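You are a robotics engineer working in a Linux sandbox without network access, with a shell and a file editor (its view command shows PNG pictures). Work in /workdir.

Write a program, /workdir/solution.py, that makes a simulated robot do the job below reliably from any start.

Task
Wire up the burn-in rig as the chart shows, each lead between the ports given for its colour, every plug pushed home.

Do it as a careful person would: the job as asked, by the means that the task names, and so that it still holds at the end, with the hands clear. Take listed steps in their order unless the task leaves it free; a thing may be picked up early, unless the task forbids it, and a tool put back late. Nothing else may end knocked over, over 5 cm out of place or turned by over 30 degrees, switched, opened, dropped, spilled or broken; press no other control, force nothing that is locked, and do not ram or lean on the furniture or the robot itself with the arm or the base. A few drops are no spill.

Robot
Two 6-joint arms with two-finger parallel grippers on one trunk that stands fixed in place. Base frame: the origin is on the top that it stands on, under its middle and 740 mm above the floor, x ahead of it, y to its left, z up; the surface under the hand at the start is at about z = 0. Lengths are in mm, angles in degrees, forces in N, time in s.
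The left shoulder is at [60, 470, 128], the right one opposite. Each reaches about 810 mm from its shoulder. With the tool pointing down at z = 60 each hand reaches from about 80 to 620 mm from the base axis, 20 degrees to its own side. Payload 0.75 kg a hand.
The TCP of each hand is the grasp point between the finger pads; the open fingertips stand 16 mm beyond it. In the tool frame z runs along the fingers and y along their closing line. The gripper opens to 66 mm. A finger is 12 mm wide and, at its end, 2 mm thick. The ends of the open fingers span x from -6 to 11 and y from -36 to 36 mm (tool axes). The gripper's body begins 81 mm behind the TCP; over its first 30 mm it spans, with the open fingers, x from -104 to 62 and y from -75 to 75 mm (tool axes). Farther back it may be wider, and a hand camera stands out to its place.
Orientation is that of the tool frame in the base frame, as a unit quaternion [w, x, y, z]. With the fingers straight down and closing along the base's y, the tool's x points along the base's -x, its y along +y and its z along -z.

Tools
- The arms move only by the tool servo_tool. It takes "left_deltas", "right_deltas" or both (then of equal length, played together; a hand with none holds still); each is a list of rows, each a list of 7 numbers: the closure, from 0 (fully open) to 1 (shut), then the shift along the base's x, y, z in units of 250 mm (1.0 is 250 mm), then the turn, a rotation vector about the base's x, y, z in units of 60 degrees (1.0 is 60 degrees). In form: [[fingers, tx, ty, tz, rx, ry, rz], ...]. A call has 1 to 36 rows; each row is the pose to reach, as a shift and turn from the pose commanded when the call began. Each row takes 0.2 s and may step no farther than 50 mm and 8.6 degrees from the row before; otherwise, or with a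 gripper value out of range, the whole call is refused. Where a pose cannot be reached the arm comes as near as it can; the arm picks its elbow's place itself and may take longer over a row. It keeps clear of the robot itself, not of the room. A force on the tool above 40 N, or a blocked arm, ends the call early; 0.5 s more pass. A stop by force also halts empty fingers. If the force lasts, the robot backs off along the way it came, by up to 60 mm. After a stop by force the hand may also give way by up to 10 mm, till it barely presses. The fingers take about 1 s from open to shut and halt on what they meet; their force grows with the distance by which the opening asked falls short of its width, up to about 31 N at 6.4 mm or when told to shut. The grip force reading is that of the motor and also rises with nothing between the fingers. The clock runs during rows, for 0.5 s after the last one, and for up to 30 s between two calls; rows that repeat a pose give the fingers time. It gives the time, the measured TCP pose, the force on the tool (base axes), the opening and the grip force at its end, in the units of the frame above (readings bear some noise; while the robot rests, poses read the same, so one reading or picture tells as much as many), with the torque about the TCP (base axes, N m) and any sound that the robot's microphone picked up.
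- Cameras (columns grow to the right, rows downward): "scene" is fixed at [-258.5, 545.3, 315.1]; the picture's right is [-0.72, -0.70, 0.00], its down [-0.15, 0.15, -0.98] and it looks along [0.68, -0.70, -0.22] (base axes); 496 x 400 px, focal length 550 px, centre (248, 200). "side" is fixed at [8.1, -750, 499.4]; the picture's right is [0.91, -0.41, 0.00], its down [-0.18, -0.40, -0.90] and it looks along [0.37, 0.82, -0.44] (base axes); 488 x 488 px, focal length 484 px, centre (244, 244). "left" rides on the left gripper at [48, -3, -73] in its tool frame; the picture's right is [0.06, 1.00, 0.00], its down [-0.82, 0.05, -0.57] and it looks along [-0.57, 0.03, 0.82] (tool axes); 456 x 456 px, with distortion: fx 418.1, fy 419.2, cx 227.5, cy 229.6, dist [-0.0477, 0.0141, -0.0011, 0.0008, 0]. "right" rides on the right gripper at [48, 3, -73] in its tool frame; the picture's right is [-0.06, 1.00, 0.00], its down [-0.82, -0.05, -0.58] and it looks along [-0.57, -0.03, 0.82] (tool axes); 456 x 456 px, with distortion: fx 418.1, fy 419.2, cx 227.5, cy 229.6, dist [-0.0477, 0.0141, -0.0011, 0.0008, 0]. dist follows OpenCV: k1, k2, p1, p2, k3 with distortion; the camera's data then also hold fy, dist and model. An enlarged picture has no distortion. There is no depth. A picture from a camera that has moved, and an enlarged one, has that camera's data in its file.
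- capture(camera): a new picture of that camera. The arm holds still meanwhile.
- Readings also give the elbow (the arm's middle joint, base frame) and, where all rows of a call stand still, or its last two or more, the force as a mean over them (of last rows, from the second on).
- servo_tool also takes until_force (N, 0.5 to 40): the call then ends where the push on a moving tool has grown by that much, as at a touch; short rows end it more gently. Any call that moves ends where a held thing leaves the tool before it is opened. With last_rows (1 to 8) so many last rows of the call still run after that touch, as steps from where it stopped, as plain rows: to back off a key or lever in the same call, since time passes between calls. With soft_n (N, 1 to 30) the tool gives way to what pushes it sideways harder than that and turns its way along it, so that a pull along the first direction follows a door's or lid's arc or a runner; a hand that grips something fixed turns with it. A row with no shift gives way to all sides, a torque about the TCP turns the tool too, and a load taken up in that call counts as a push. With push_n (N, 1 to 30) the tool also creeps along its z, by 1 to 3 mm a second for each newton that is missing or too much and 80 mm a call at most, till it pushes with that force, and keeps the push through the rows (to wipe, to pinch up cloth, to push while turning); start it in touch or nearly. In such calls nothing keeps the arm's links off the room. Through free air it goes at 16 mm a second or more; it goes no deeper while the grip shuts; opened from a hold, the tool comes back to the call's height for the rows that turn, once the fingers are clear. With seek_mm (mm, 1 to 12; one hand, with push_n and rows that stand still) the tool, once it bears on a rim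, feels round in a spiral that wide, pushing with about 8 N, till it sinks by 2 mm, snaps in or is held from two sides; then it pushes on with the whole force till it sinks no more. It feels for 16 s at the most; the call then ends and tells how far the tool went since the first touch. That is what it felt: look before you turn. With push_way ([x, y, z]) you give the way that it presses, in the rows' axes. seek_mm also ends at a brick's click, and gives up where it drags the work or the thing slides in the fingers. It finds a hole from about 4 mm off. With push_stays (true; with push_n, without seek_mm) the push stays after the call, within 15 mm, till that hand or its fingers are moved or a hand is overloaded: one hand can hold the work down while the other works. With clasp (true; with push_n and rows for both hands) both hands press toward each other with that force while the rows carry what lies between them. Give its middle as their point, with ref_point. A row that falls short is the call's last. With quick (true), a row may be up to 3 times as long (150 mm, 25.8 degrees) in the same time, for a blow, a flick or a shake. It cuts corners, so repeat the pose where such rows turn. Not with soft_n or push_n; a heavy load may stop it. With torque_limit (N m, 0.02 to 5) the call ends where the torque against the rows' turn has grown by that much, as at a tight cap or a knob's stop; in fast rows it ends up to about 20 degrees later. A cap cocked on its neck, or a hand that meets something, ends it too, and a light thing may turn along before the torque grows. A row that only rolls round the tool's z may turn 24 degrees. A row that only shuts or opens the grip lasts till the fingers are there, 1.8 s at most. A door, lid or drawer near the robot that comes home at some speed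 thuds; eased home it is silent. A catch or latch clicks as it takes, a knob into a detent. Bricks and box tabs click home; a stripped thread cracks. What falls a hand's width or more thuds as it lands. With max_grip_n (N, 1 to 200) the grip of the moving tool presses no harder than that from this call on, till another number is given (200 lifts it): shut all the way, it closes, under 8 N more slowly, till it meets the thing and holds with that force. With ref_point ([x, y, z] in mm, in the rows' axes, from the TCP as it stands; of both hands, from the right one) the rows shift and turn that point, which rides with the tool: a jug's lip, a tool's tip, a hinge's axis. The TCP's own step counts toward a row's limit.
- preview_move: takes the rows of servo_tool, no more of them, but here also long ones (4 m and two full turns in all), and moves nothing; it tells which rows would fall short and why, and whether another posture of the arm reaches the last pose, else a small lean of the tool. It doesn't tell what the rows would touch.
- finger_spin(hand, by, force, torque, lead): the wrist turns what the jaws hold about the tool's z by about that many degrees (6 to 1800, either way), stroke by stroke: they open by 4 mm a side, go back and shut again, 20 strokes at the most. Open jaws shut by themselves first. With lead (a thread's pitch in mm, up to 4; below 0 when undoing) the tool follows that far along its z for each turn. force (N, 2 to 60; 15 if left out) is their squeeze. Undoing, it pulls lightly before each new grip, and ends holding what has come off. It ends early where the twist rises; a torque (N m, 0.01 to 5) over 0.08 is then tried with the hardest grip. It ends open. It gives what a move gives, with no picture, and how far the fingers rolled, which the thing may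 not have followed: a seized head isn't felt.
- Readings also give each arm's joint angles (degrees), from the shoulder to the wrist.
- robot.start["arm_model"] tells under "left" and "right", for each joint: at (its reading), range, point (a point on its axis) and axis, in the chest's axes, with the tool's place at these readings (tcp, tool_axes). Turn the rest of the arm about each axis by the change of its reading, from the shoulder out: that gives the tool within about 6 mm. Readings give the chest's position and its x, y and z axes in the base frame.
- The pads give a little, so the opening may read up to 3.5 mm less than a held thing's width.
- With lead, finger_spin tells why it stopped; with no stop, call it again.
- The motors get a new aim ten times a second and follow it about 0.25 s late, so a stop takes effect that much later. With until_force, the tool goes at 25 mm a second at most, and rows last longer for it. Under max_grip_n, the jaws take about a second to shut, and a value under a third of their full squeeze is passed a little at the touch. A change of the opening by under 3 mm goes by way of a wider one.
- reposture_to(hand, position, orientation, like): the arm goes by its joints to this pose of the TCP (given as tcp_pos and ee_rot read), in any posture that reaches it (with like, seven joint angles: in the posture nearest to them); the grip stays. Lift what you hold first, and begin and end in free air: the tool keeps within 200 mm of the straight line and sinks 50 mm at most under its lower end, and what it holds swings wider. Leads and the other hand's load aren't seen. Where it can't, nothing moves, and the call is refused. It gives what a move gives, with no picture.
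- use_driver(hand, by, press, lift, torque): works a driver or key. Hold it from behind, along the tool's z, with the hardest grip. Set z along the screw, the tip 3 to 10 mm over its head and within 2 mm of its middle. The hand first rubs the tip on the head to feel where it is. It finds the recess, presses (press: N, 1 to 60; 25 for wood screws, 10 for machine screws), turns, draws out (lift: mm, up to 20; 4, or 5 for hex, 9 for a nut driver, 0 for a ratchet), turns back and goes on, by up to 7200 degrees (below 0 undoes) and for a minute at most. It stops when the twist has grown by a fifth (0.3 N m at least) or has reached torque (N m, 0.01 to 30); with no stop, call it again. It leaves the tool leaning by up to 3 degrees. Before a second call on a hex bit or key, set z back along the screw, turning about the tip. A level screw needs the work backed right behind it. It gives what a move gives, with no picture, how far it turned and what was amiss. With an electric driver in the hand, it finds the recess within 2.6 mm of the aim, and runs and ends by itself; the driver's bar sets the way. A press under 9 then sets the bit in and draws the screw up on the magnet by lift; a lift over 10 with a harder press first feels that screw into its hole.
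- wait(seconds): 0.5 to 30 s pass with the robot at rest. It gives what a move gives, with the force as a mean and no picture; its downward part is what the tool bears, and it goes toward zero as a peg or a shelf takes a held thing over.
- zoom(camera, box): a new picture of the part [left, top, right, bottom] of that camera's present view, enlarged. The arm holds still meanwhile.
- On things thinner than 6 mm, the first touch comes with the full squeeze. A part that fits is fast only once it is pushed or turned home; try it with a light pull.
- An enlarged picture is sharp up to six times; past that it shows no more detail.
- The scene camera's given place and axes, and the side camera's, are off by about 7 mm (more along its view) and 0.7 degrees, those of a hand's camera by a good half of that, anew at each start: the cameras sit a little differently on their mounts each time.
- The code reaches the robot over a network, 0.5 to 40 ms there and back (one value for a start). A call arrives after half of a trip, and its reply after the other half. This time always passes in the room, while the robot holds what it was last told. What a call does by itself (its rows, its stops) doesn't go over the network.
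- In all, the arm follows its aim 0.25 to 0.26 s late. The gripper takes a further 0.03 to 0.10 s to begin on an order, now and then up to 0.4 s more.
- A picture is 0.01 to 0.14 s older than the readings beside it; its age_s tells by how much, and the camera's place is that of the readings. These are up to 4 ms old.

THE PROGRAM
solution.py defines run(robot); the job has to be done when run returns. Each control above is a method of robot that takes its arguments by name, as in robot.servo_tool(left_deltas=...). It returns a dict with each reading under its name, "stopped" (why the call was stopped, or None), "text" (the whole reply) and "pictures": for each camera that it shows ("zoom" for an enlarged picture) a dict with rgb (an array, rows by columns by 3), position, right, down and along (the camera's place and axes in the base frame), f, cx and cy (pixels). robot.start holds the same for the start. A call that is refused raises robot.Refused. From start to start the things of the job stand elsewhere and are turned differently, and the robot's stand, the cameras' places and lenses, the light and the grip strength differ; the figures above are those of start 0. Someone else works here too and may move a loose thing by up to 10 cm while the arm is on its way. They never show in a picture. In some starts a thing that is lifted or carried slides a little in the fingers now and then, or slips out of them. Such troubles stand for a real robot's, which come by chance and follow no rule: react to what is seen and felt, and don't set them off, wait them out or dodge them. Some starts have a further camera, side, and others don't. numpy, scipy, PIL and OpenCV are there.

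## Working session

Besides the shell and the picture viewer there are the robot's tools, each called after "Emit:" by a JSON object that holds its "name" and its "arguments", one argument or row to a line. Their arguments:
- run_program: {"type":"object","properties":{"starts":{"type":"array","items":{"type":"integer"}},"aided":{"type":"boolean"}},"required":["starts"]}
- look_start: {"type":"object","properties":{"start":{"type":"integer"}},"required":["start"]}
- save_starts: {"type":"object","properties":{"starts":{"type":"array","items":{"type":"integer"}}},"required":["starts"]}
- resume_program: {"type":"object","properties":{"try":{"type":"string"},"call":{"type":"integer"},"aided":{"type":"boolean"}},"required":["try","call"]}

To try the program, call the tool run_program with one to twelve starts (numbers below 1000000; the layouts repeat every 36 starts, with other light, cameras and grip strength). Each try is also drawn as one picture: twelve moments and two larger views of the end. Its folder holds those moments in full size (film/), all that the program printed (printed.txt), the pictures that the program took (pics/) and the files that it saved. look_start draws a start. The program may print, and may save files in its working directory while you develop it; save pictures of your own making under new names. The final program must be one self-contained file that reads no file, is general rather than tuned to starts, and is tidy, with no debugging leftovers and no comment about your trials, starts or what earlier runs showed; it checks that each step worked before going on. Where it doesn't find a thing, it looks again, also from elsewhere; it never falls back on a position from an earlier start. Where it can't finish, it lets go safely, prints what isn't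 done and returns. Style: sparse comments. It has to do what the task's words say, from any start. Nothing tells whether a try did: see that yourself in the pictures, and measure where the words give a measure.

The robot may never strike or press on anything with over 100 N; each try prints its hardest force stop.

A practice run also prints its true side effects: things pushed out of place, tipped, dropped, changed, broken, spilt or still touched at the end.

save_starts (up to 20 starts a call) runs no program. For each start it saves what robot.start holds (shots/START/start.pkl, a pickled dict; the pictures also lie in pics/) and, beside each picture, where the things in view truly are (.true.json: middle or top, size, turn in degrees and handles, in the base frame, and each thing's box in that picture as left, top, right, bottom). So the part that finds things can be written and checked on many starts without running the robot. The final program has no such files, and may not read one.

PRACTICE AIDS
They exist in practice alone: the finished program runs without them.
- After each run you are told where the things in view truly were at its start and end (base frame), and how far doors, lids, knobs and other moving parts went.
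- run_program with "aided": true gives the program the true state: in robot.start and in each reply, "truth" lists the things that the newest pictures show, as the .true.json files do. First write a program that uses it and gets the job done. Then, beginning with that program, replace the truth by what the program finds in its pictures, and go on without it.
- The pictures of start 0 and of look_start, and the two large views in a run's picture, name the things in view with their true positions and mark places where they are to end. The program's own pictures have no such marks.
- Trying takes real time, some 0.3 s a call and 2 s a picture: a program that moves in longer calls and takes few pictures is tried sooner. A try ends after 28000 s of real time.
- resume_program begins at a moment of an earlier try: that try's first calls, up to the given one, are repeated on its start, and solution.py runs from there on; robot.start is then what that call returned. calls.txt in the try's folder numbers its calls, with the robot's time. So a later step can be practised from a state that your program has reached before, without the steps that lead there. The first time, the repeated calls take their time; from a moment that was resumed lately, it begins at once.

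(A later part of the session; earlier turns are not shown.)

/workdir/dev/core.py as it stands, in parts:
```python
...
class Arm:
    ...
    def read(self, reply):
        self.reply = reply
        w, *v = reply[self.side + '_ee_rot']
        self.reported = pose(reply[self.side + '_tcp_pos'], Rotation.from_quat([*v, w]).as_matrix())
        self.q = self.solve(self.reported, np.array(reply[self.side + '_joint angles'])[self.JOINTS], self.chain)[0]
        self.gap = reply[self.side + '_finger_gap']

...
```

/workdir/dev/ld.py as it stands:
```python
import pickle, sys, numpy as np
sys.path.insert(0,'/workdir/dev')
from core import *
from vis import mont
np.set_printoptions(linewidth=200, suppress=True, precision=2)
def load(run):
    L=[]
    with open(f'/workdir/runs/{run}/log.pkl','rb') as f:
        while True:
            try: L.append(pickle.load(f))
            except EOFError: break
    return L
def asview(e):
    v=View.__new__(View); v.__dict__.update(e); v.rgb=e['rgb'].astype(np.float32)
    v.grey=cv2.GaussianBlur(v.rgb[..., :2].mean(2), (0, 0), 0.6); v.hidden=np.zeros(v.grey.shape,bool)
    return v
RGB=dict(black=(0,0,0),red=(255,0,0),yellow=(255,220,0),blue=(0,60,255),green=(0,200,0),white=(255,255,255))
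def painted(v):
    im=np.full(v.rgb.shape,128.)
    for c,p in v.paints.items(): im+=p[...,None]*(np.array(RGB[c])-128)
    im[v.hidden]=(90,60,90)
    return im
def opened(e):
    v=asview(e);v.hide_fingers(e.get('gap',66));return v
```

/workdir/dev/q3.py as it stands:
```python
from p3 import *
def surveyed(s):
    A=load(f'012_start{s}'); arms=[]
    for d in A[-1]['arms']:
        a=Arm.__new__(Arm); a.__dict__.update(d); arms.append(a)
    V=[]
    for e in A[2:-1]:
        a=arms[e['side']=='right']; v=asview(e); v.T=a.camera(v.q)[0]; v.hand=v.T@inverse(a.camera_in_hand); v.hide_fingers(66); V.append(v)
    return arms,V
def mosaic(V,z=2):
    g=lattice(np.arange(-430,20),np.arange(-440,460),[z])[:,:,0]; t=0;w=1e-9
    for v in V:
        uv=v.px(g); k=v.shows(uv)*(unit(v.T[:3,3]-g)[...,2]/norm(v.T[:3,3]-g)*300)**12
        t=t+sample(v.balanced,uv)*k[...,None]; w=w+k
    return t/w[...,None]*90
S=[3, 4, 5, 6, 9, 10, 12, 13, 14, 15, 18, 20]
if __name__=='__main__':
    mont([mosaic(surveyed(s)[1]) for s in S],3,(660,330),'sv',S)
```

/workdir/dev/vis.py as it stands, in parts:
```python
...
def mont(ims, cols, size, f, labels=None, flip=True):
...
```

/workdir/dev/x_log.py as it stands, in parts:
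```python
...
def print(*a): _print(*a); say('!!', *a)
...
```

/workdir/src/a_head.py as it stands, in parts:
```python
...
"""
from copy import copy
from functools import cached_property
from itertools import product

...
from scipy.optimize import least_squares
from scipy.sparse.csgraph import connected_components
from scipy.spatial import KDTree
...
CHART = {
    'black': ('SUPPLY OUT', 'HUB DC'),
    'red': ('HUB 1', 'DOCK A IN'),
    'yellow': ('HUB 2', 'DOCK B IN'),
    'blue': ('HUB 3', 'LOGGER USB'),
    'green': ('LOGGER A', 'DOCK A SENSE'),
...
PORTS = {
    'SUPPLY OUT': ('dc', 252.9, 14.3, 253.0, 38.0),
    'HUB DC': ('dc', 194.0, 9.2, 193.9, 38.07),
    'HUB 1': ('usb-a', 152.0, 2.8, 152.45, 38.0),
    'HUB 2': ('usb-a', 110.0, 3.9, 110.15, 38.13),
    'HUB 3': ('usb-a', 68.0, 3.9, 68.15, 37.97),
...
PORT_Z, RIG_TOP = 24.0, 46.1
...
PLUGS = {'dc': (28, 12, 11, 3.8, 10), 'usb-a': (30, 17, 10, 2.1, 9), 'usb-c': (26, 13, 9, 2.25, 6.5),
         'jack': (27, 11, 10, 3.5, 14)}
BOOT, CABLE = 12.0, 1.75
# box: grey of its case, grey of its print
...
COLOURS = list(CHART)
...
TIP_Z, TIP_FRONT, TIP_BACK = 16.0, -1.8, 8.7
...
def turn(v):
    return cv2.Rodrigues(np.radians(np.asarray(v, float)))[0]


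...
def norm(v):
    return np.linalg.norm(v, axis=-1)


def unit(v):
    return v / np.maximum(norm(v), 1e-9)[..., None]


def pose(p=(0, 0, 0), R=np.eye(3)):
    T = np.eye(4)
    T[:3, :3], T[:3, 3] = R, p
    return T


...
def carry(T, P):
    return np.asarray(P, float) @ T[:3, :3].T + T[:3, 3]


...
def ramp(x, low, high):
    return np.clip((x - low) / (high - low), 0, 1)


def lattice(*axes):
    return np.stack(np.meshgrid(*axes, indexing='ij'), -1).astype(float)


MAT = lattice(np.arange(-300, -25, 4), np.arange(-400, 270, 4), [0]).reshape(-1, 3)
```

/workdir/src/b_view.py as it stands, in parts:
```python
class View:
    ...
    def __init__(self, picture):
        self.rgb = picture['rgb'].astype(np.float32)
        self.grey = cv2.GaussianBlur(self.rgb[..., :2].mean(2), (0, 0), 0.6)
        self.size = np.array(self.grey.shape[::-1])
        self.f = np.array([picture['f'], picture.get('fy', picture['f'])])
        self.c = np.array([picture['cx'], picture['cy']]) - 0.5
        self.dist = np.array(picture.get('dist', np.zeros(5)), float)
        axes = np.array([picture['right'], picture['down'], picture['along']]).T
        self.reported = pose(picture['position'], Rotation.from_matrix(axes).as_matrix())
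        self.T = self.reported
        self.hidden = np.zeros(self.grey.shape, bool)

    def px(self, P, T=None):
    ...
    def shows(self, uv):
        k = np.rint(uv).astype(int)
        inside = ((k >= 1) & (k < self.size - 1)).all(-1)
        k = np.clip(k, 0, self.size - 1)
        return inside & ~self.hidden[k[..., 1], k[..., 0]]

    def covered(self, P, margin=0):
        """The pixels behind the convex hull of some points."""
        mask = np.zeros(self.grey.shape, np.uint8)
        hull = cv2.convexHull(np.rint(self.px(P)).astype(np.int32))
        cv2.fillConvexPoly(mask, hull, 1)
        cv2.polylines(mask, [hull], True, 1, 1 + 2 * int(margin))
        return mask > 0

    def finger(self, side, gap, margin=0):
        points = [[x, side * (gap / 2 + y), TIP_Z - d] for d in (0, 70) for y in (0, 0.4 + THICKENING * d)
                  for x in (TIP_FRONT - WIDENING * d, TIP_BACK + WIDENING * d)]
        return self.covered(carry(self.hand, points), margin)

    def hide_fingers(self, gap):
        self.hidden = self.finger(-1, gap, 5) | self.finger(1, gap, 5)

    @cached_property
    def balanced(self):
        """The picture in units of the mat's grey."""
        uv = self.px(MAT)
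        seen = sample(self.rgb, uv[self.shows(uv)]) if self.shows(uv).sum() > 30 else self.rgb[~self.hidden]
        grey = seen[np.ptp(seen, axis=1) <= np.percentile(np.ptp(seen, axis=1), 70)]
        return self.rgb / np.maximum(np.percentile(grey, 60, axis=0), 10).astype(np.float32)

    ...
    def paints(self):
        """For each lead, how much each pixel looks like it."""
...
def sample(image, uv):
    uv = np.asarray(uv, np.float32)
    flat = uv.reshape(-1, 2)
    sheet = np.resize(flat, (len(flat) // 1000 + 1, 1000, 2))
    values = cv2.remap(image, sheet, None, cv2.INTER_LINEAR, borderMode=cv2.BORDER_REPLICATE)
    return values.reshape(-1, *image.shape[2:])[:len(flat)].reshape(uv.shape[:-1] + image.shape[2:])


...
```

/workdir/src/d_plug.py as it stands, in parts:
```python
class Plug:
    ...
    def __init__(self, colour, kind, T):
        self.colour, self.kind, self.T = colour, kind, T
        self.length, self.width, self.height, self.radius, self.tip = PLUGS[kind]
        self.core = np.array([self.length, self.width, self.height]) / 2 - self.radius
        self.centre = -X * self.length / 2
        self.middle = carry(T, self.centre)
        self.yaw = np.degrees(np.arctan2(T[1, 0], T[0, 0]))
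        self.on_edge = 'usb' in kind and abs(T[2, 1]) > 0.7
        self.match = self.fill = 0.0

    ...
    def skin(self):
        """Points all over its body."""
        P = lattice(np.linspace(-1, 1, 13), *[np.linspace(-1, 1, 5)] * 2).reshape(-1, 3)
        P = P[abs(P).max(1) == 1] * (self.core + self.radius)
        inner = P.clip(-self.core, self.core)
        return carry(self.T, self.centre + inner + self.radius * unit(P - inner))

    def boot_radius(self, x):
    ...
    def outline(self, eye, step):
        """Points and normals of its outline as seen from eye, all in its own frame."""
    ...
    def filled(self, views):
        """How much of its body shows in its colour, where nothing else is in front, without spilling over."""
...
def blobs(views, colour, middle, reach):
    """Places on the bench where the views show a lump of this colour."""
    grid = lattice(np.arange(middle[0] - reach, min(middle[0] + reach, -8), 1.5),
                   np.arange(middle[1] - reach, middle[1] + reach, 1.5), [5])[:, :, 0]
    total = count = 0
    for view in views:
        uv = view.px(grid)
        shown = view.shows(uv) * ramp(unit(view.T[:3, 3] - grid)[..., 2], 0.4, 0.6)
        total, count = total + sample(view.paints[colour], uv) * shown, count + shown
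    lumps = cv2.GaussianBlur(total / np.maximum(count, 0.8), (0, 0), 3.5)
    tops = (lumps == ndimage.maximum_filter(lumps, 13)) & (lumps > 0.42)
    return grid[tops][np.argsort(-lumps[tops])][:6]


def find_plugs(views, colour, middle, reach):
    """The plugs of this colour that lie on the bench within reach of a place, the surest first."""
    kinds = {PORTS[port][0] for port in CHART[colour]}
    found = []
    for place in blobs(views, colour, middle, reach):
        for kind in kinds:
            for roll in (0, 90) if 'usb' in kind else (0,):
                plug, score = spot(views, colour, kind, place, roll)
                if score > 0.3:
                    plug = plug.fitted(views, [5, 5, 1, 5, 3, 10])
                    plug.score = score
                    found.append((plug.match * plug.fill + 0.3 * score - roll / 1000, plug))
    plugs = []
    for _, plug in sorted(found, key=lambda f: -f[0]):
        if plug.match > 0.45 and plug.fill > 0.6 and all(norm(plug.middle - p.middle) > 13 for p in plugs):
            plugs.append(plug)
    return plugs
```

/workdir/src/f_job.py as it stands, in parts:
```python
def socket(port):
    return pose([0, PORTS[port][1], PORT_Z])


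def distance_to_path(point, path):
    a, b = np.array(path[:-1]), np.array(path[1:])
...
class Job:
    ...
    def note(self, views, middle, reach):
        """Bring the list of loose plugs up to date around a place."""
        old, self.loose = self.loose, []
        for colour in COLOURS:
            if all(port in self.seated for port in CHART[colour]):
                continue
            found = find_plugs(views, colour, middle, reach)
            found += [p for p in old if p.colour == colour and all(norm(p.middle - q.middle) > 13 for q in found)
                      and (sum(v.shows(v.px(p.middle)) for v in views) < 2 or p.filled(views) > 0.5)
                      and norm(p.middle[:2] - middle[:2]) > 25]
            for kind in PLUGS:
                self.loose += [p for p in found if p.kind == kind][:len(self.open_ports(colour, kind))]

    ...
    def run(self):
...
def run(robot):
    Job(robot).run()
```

View /workdir/v/sv.png

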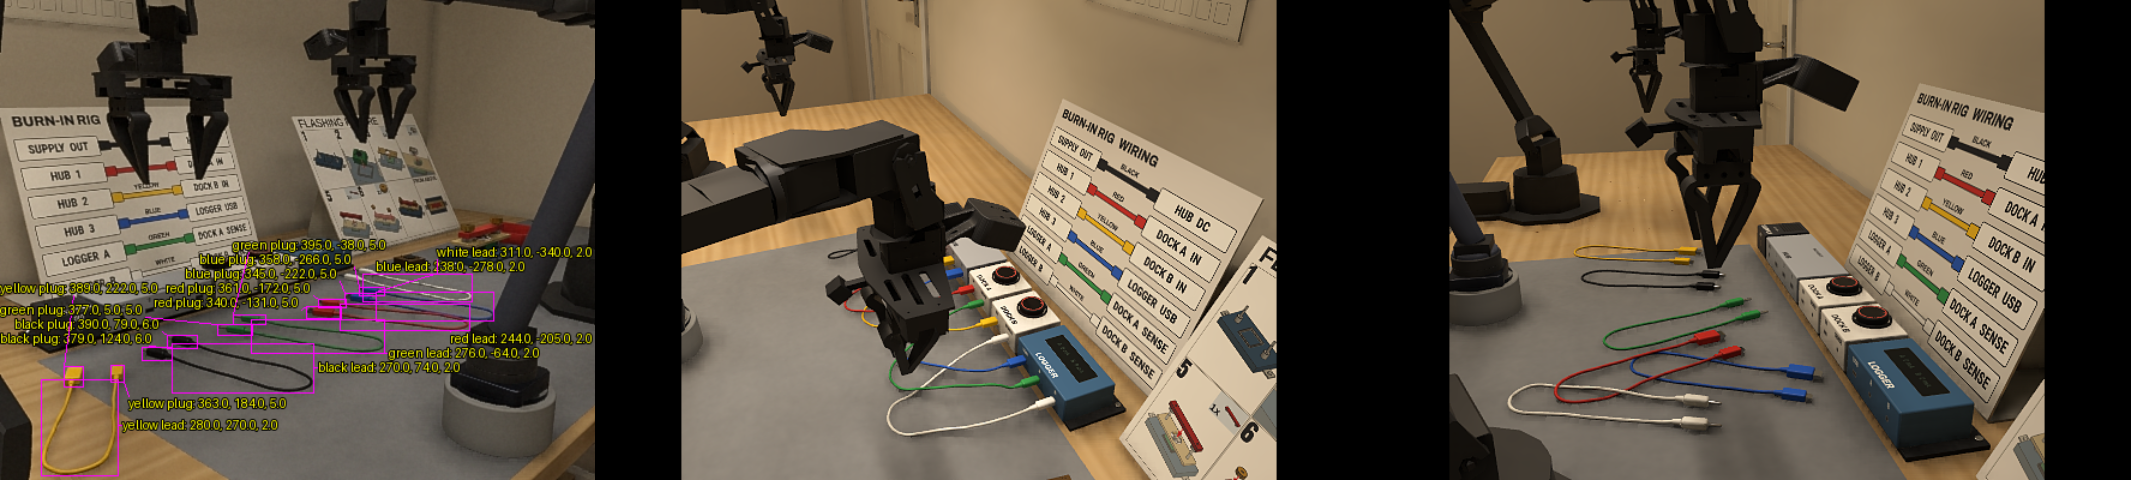

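```bash
cd /workdir; mkdir -p old; cp -r src old/src_v1; git init -q . 2>/dev/null; python3 - <<'E'
s=open('src/a_head.py').read()
s=s.replace('from copy import copy\n','').replace('from itertools import product','from itertools import combinations, permutations, product')
s=s.replace('from scipy.sparse.csgraph import connected_components','from scipy.sparse import coo_matrix\nfrom scipy.sparse.csgraph import connected_components, dijkstra')
s=s.replace('BOOT, CABLE = 12.0, 1.75','# length of the boot behind a plug; radius and length of a cable\nBOOT, CABLE, LEAD = 12.0, 1.75, 380.0')
s+='''def socket(port):
    return pose([0, PORTS[port][1], PORT_Z])


'''
open('src/a_head.py','w').write(s)

s=open('src/b_view.py').read()
s=s.replace('''        self.hidden = np.zeros(self.grey.shape, bool)
''','''        self.fingers = self.hidden = np.zeros(self.grey.shape, bool)
''')
s=s.replace('''        self.hidden = self.finger(-1, gap, 5) | self.finger(1, gap, 5)
''','''        self.fingers = self.hidden = self.finger(-1, gap, 5) | self.finger(1, gap, 5)

    def hide_only_pads(self, gap):
        pads = [lattice((-25, TIP_BACK + 1), side * (gap / 2 + np.array([0.6, 2])), (0, TIP_Z)) for side in (-1, 1)]
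        self.hidden = np.any([self.covered(carry(self.hand, pad.reshape(-1, 3))) for pad in pads], 0)
''')
s=s.replace('''        uv = self.px(MAT)
        seen = sample(self.rgb, uv[self.shows(uv)]) if self.shows(uv).sum() > 30 else self.rgb[~self.hidden]
''','''        uv = self.px(MAT)
        uv = uv[self.shows(uv) & (sample(self.fingers.astype(np.float32), uv) == 0)]
        seen = sample(self.rgb, uv) if len(uv) > 30 else self.rgb[~self.fingers]
''')
open('src/b_view.py','w').write(s)

s=open('src/d_plug.py').read()
s=s.replace('''        self.middle = carry(T, self.centre)
''','''        self.middle, self.tail = carry(T, [self.centre, -X * (self.length + BOOT)])
        self.spine = carry(T, np.linspace(0, -self.length, 4)[:, None] * X)[:, :2]
''')
s=s.replace('''        """Points all over its body."""''','''        """Points all over its body and boot."""''')
s=s.replace('''        return carry(self.T, self.centre + inner + self.radius * unit(P - inner))
''','''        boot = lattice(-self.length - np.arange(2, BOOT + 1, 2), (-2, 2), (-2, 2)).reshape(-1, 3)
        return carry(self.T, np.vstack([self.centre + inner + self.radius * unit(P - inner), boot]))
''')
s=s.replace('''    grid = lattice(np.arange(middle[0] - reach, min(middle[0] + reach, -8), 1.5),
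''','''    grid = lattice(np.arange(max(middle[0] - reach, -420), min(middle[0] + reach, -8), 1.5),
''')
s=s.replace('''    lumps = cv2.GaussianBlur(total / np.maximum(count, 0.8), (0, 0), 3.5)
    tops = (lumps == ndimage.maximum_filter(lumps, 13)) & (lumps > 0.42)
''','''    paint = total / np.maximum(count, 0.8)
    lumps = cv2.GaussianBlur(paint, (0, 0), 3.5) - cv2.GaussianBlur(paint, (0, 0), 12)
    tops = (lumps == ndimage.maximum_filter(lumps, 13)) & (lumps > 0.26)
''')
s=s.replace('''                    plug.score = score
''','')
open('src/d_plug.py','w').write(s)
E
git mv -k src/f_job.py src/g_job.py 2>/dev/null; [ -f src/f_job.py ] && mv src/f_job.py src/g_job.py; rm -rf .git
cat > src/f_bench.py <<'E'
ALONG = np.arange(0, LEAD + 1, 10)


def blend(views, images, P):
    """What the images show at some points, going mostly by the nearest and steepest view; 0 where none does."""
    total, weight = 0, 1e-9
    for view, image in zip(views, images):
        uv, ray = view.px(P), view.T[:3, 3] - P
        share = (view.shows(uv) * (300 * ray[..., 2] / norm(ray) ** 2) ** 8)[..., None]
        total, weight = total + share * sample(image, uv), weight + share
    return total / weight


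def trace(views, a, b):
    """Points along the cable from plug a to plug b."""
    grid = lattice(np.arange(-420, -4, 2), np.arange(-450, 470, 2), [0])[:, :, 0]
    grid[..., 2] = np.max([np.interp(norm((grid - p.tail)[..., :2]), [0, 40, 110], [p.tail[2], 0.75 * p.tail[2], 2.5])
                           for p in (a, b)], 0)
    own, bare = blend(views, [np.dstack([v.paints[a.colour], v.bare]) for v in views], grid).reshape(-1, 2).T
    cost = 0.1 + 2 * (1 - own) ** 2 + 25 * bare ** 4
    node = np.arange(len(cost)).reshape(grid.shape[:2])
    i = np.concatenate([n.ravel() for n in (node[:-1], node[:, :-1], node[:-1, :-1], node[:-1, 1:])])
    j = np.concatenate([n.ravel() for n in (node[1:], node[:, 1:], node[1:, 1:], node[1:, :-1])])
    grid = grid.reshape(-1, 3)
    first, last = (norm((grid - p.tail)[:, :2]).argmin() for p in (a, b))
    graph = coo_matrix(((cost[i] + cost[j]) * norm(grid[i] - grid[j]), (i, j)), [len(cost)] * 2)
    onward = dijkstra(graph, directed=False, indices=last, return_predecessors=True)[1]
    path = [first]
    while path[-1] != last:
        path.append(onward[path[-1]])
    return grid[path]


def evened(points):
    """A cable's course on the bench, with a point for each entry of ALONG."""
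    points = ndimage.gaussian_filter1d(points[:, :2], 2, axis=0, mode='nearest')
    length = np.r_[0, np.cumsum(norm(np.diff(points, axis=0)))]
    return np.transpose([np.interp(ALONG / LEAD * length[-1], length, x) for x in points.T])


def towed(course, goal):
    """A cable's course once its first point is drawn to goal: it straightens only as far as it has to."""
    spans = np.maximum(norm(course - goal), 1e-6)
    k = min((ALONG[:len(course)] < spans).sum(), len(course) - 1)
    return np.vstack([np.linspace(goal, goal + (course[k] - goal) * min(1, ALONG[k] / spans[k]), k + 1), course[k + 1:]])


def trailing(course, plug):
    """A cable's course once the plug at its start has been carried to a new place."""
    stub = plug.tail[:2] - ALONG[:4, None] * plug.T[:2, 0]
    return np.vstack([stub[:3], towed(course[3:], stub[3])])


def distance(points, course):
    """How near each point comes to a course."""
    start, step = course[:-1], np.diff(course, axis=0)
    offset = points[..., None, :] - start
    share = ((offset * step).sum(-1) / np.maximum(norm(step) ** 2, 1e-6)).clip(0, 1)
    return norm(offset - share[..., None] * step).min(-1)


def encloses(outline, point):
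    return cv2.pointPolygonTest(outline.astype(np.float32), (float(point[0]), float(point[1])), False) > 0


def covers(course, plug):
    return ramp(distance(plug.spine, course), 26, 8).mean()


def crowds(other, plug):
    """How much another plug is in the way of the fingers; one in a port is up where they are thick."""
    gap = distance(plug.spine[1:], np.array([other.spine[0], other.tail[:2]])).min() - (plug.width + other.width) / 2
    return 3 * ramp(gap, 26, 14) if other.middle[2] > 19 else 1.5 * ramp(gap, 12, 3)


class Bench:
    """What is known of the leads: the loose plugs, those in their ports, and how the cables run."""

    def __init__(self):
        self.loose, self.seated, self.courses, self.above = [], {}, {}, set()

    def open_ports(self, colour):
        return [port for port in CHART[colour] if port not in self.seated]

    def plugs(self, colour=None):
        return [p for p in [*self.seated.values(), *self.loose] if colour in (None, p.colour)]

    def missing(self):
        return [colour for colour in COLOURS if len(self.plugs(colour)) < 2]

    def note(self, views, middle, reach):
        """Bring the list of loose plugs up to date around a place."""
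        old, self.loose = self.loose, []
        for colour in filter(self.open_ports, COLOURS):
            found = find_plugs(views, colour, middle, reach)
            found += [p for p in old if p.colour == colour and all(norm(p.middle - q.middle) > 13 for q in found)
                      and (sum(v.shows(v.px(p.middle)) for v in views) < 2 or p.filled(views) > 0.5)
                      and norm(p.middle[:2] - middle[:2]) > 25]
            kinds = [PORTS[port][0] for port in self.open_ports(colour)]
            for kind in PLUGS:
                self.loose += [p for p in found if p.kind == kind][:kinds.count(kind)]

    def follow_cables(self, views):
        """Trace every lead whose ends are known, and see which lies on which."""
        hides = {}
        for colour in set(COLOURS) - set(self.missing()):
            points = trace(views, *self.plugs(colour))
            self.courses[colour] = evened(points)
            for other in set(COLOURS) - {colour}:
                own, foreign = blend(views, [np.dstack([v.paints[colour], v.paints[other]]) for v in views], points).T
                hides[other, colour] = np.maximum(foreign - own, 0).sum()
        self.above = {(a, b) for (a, b), amount in hides.items() if amount > hides.get((b, a), 0) + 1}

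    def course(self, plug):
        """The plug's cable, from the plug on."""
        course = self.courses.get(plug.colour, plug.tail[:2] - ALONG[:, None] * plug.T[:2, 0])
        return course if norm(course[0] - plug.tail[:2]) < norm(course[-1] - plug.tail[:2]) else course[::-1]

    def take(self, plug):
        self.courses[plug.colour] = self.course(plug)
        self.loose.remove(plug)

    def put(self, plug, port=None):
        self.courses[plug.colour] = trailing(self.courses[plug.colour], plug)
        if port:
            self.seated[port] = plug
        else:
            self.loose.append(plug)

    def ways(self, colour):
        """Each order in which the loose plugs of a lead can go to its open ports."""
        plugs = [p for p in self.loose if p.colour == colour]
        return [list(zip(order, ports))
                for order, ports in product(permutations(plugs), permutations(self.open_ports(colour), len(plugs)))
                if plugs and all(plug.kind == PORTS[port][0] for plug, port in zip(order, ports))]

    def snare(self, loop, course, plugs):
        """How bad it is that a finished loop lies around just one end of a lead, so that the two would interlock."""
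        apart = abs(sum(PORTS[a][1] - PORTS[b][1] for a, b in zip(CHART[loop], CHART[plugs[0].colour]))) / 2
        return (0.25 + 3 * ramp(apart, 190, 270)) * (sum(encloses(course, p.tail) for p in plugs) == 1)

    def harms(self, moves):
        """How much harder these moves would make it to deal with each lead."""
        colour, harm = moves[0][0].colour, dict.fromkeys(COLOURS, 0.0)
        others = [p for p in self.loose if p.colour != colour]
        course = self.course(moves[0][0])
        for k, (plug, port) in enumerate(moves):
            seated = plug.at(socket(port))
            new = trailing(course, seated)
            for other in others:
                swept = encloses(np.vstack([course[8:], new[:7:-1]]), other.middle)
                harm[other.colour] += 0.4 * swept + 0.5 * crowds(seated, other) + 0.5 * covers(self.course(other), plug)
            for mate, goal in moves[k + 1:]:
                twisted = (mate.middle[1] - plug.middle[1]) * (PORTS[goal][1] - PORTS[port][1]) < 0
                harm[colour] += (0.7 * covers(new[:-8], mate) + 0.5 * crowds(seated, mate) + 0.3 * twisted
                                 + ramp(norm(mate.tail - seated.tail), 170, 380))
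            course = new[::-1]
        for other in {p.colour for p in others}:
            plugs = [p for p in others if p.colour == other]
            harm[other] += (0.7 * sum(covers(course, p) for p in plugs) + self.snare(colour, course, plugs)
                            + 1.5 * ((other, colour) in self.above))
        return harm

    def next_move(self, setbacks):
        """The plug and port that begin the order of work in which the leads get least in each other's way."""
        plans = {}
        for colour in filter(self.ways, COLOURS):
            options = [(moves[0], self.harms(moves)) for moves in self.ways(colour)]
            plans[colour] = min(options, key=lambda o: sum(o[1].values()) + 0.3 * setbacks[o[0][1]])

        def cost(order):
            (_, port), _ = plans[order[0]]
            return (sum(plans[a][1][b] for a, b in combinations(order, 2)) + 0.1 * setbacks[port] ** 2
                    + 2 * len(self.open_ports(order[0])))

        return plans[min(permutations(plans), key=cost)[0]][0]

    def trapped(self, plug):
        """How badly the plug's lead would interlock with finished ones if it were taken from where it lies."""
        return sum(self.snare(colour, course, [plug]) for colour, course in self.courses.items()
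                   if not self.open_ports(colour) and (colour, plug.colour) in self.above)

    def crowding(self, plug, instead_of=None):
        """How hard it would be to pick up a plug that lay like this."""
        return (sum(2 * covers(course, plug) for colour, course in self.courses.items() if colour != plug.colour)
                + sum(crowds(other, plug) for other in self.plugs() if other is not instead_of))

    def tugs(self, plug):
        """Ways to draw the plug to a clearer place by its cable, the best first: pinch, heading, shift, outcome."""
        course, found = self.course(plug), []
        fast = len(self.open_ports(plug.colour)) == 1
        others = [c for colour, c in self.courses.items() if colour != plug.colour]
        for k in range(1, 20):
            heading = np.degrees(np.arctan2(*(course[k - 1] - course[k + 1])[::-1]))
            room = min(distance(course[k], c) for c in [*others, course[k + 4:]])
            room = min(room, *(distance(course[k], p.spine) - p.middle[2] for p in self.plugs()))
            for angle, length in product(range(-75, 76, 25), (35, 60, 90, 125)):
                shift = -length * turn(Z * (heading + angle))[:, 0]
                near, far = (towed(part, course[k] + shift[:2]) for part in (course[k::-1], course[k:]))
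                yaw = np.degrees(np.arctan2(*(near[-1] - near[-2])[::-1]))
                R = turn(Z * yaw)
                outcome = plug.at(pose(np.r_[near[-1], plug.height / 2] + (plug.length + BOOT) * R[:, 0], R))
                spare = LEAD - ALONG[k] - norm(far[0] - course[-1])
                if norm(near[-1] - course[0]) > 18 and (spare > 50 or not fast) and far[0, 0] < -70:
                    cost = (3 * ramp(room, 22, 6) + self.crowding(outcome, plug) + self.trapped(outcome) + length / 200
                            + covers(far[3:], outcome) + k / 25 + (yaw / 110) ** 2 + ramp(spare, 60, -20))
                    found.append((cost, course[k], heading, shift, outcome))
        return [tug[1:] for tug in sorted(found, key=lambda f: f[0])]

    def places(self, held):
        """Ways to lay down the plug that was last taken, the best first."""
        course, found = self.courses[held.colour], []
        fast = len(self.open_ports(held.colour)) == 1
        for x, y, yaw in product(range(-270, -39, 14), range(-270, 300, 10), (0, -30, 30, -70, 70)):
            R = turn(Z * yaw)
            plug = held.at(pose([x, y, held.height / 2] - R @ held.centre, R))
            new, span = trailing(course, plug), norm(plug.tail[:2] - course[-1])
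            if span < LEAD - 90 or not fast:
                bend = norm(unit(new[3] - new[8]) - R[:2, 0])
                slack = ramp(LEAD - norm(np.diff(new, axis=0)).sum(), 20, 120)
                found.append((self.crowding(plug) + 2 * covers(new[8:], plug) + 0.4 * bend + 0.5 * slack + abs(yaw) / 200
                              + norm(new[0] - course[0]) / 400 + ramp(span, 220, 380) + ramp(x, -75, 25), plug))
        return [plug for _, plug in sorted(found, key=lambda f: f[0])]


E
dev/mk.sh; cd dev; sed -i 's/v.hidden=np.zeros(v.grey.shape,bool)/v.fingers=v.hidden=np.zeros(v.grey.shape,bool)/' ld.py; cat > q4.py <<'E'
from q3 import *
def at(p): return np.rint(np.asarray(p)[...,1::-1]+[440,430]).astype(np.int32)
def overlay(im,B):
    im=np.ascontiguousarray(im)
    for c,p in B.courses.items():
        for q in at(p): cv2.circle(im,tuple(q),3,RGB[c],1)
    for p in B.plugs(): cv2.polylines(im,[cv2.convexHull(at(p.skin))],True,(255,0,255),1)
    return im
if __name__=='__main__':
  ims=[]
  for s in S:
    arms,V=surveyed(s); B=Bench(); t=time.time(); B.note(V,[-200,10],460); t1=time.time(); B.follow_cables(V); t2=time.time()
    im=overlay(mosaic(V),B)
    L=[int(norm(np.diff(B.courses[c],axis=0)).sum()) for c in B.courses]; ab=B.above; seq=[]; mis=B.missing()
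    while B.loose:
        p,port=B.next_move(dict.fromkeys(PORTS,0)); cr=B.crowding(p,p); B.take(p); B.put(p.at(socket(port)),port); seq.append(f'{p.colour[:3]}{PORTS[port][1]:.0f}'+(f'({cr:.1f})' if cr>.5 else ''))
    for c,p in B.courses.items(): cv2.polylines(im,[at(p)],False,RGB[c],1,cv2.LINE_AA)
    print(s,mis,L,ab,f'{t1-t:.1f} {t2-t1:.1f} {time.time()-t2:.1f}\n    ',*seq)
    ims.append(im)
  mont(ims,3,(660,330),'sv',S)
E
python3 q4.py
```

```text
3 [] [362, 370, 358, 366, 370, 355] set() 23.4 3.5 2.3
     red16 red152 gre-26(1.7) gre-214 yel110 yel-76 bla253 bla194(2.2) blu-171 blu68 whi-256 whi-118
4 [] [361, 370, 358, 365, 383, 354] set() 20.4 2.7 2.7
     bla253 bla194 gre-26 gre-214 red16(0.8) red152(0.9) yel110 yel-76 blu-171(1.4) blu68(1.2) whi-118 whi-256
5 [] [360, 371, 359, 351, 376, 356] set() 21.2 3.0 2.3
     bla253 bla194 whi-118 whi-256 gre-26 gre-214 red16 red152(2.0) yel110 yel-76(3.3) blu-171 blu68
6 [] [359, 369, 358, 366, 376, 355] {('red', 'green'), ('yellow', 'black')} 22.8 3.0 2.4
     blu-171 blu68 whi-256 whi-118 gre-26 gre-214 yel110 yel-76 bla194(1.5) bla253 red16(0.9) red152(4.0)
9 [] [362, 369, 358, 345, 377, 356] {('red', 'blue')} 24.4 2.9 3.1
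     bla253 bla194 red152 red16 blu-171 blu68 gre-26 gre-214 yel110 yel-76(1.7) whi-118 whi-256
10 [] [361, 369, 359, 366, 369, 357] {('red', 'blue')} 23.8 3.1 2.0
     bla253 bla194 red16 red152 blu-171 blu68 gre-26(0.8) gre-214(1.2) yel110 yel-76(3.8) whi-118 whi-256
12 [] [361, 371, 360, 365, 376, 356] {('green', 'red')} 22.3 2.4 2.6
     gre-26 gre-214 bla253 bla194 red16 red152(2.8) yel110(4.6) yel-76(2.3) blu-171 blu68 whi-118 whi-256
13 [] [362, 370, 357, 366, 368, 355] {('green', 'black'), ('green', 'red')} 20.1 2.4 1.7
     gre-26 gre-214 yel110 yel-76 bla253(0.6) bla194(1.5) red16(1.4) red152(1.8) blu-171 blu68(0.7) whi-118 whi-256
14 [] [361, 367, 359, 365, 376, 357] set() 22.8 2.8 2.3
     bla253 bla194 blu-171 blu68 gre-26 gre-214 red152 red16 yel110 yel-76(1.8) whi-118 whi-256
15 [] [362, 371, 359, 364, 376, 355] {('white', 'blue')} 24.2 3.2 2.7
     bla253 bla194 red16 red152 gre-26 gre-214(2.7) yel110 yel-76(0.7) whi-256 whi-118 blu-171(1.3) blu68
18 [] [358, 370, 360, 365, 365, 354] {('red', 'blue')} 24.2 3.3 1.3
     bla253 bla194 gre-26 gre-214 red152(2.0) red16(1.2) yel110 yel-76(1.3) blu-171 blu68 whi-118 whi-256
20 [] [361, 370, 359, 364, 377, 355] {('yellow', 'black'), ('red', 'blue')} 23.1 2.5 2.4
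     gre-26 gre-214 red152(1.9) red16 yel110 yel-76 bla253 bla194(1.6) blu68 blu-171 whi-118 whi-256
```

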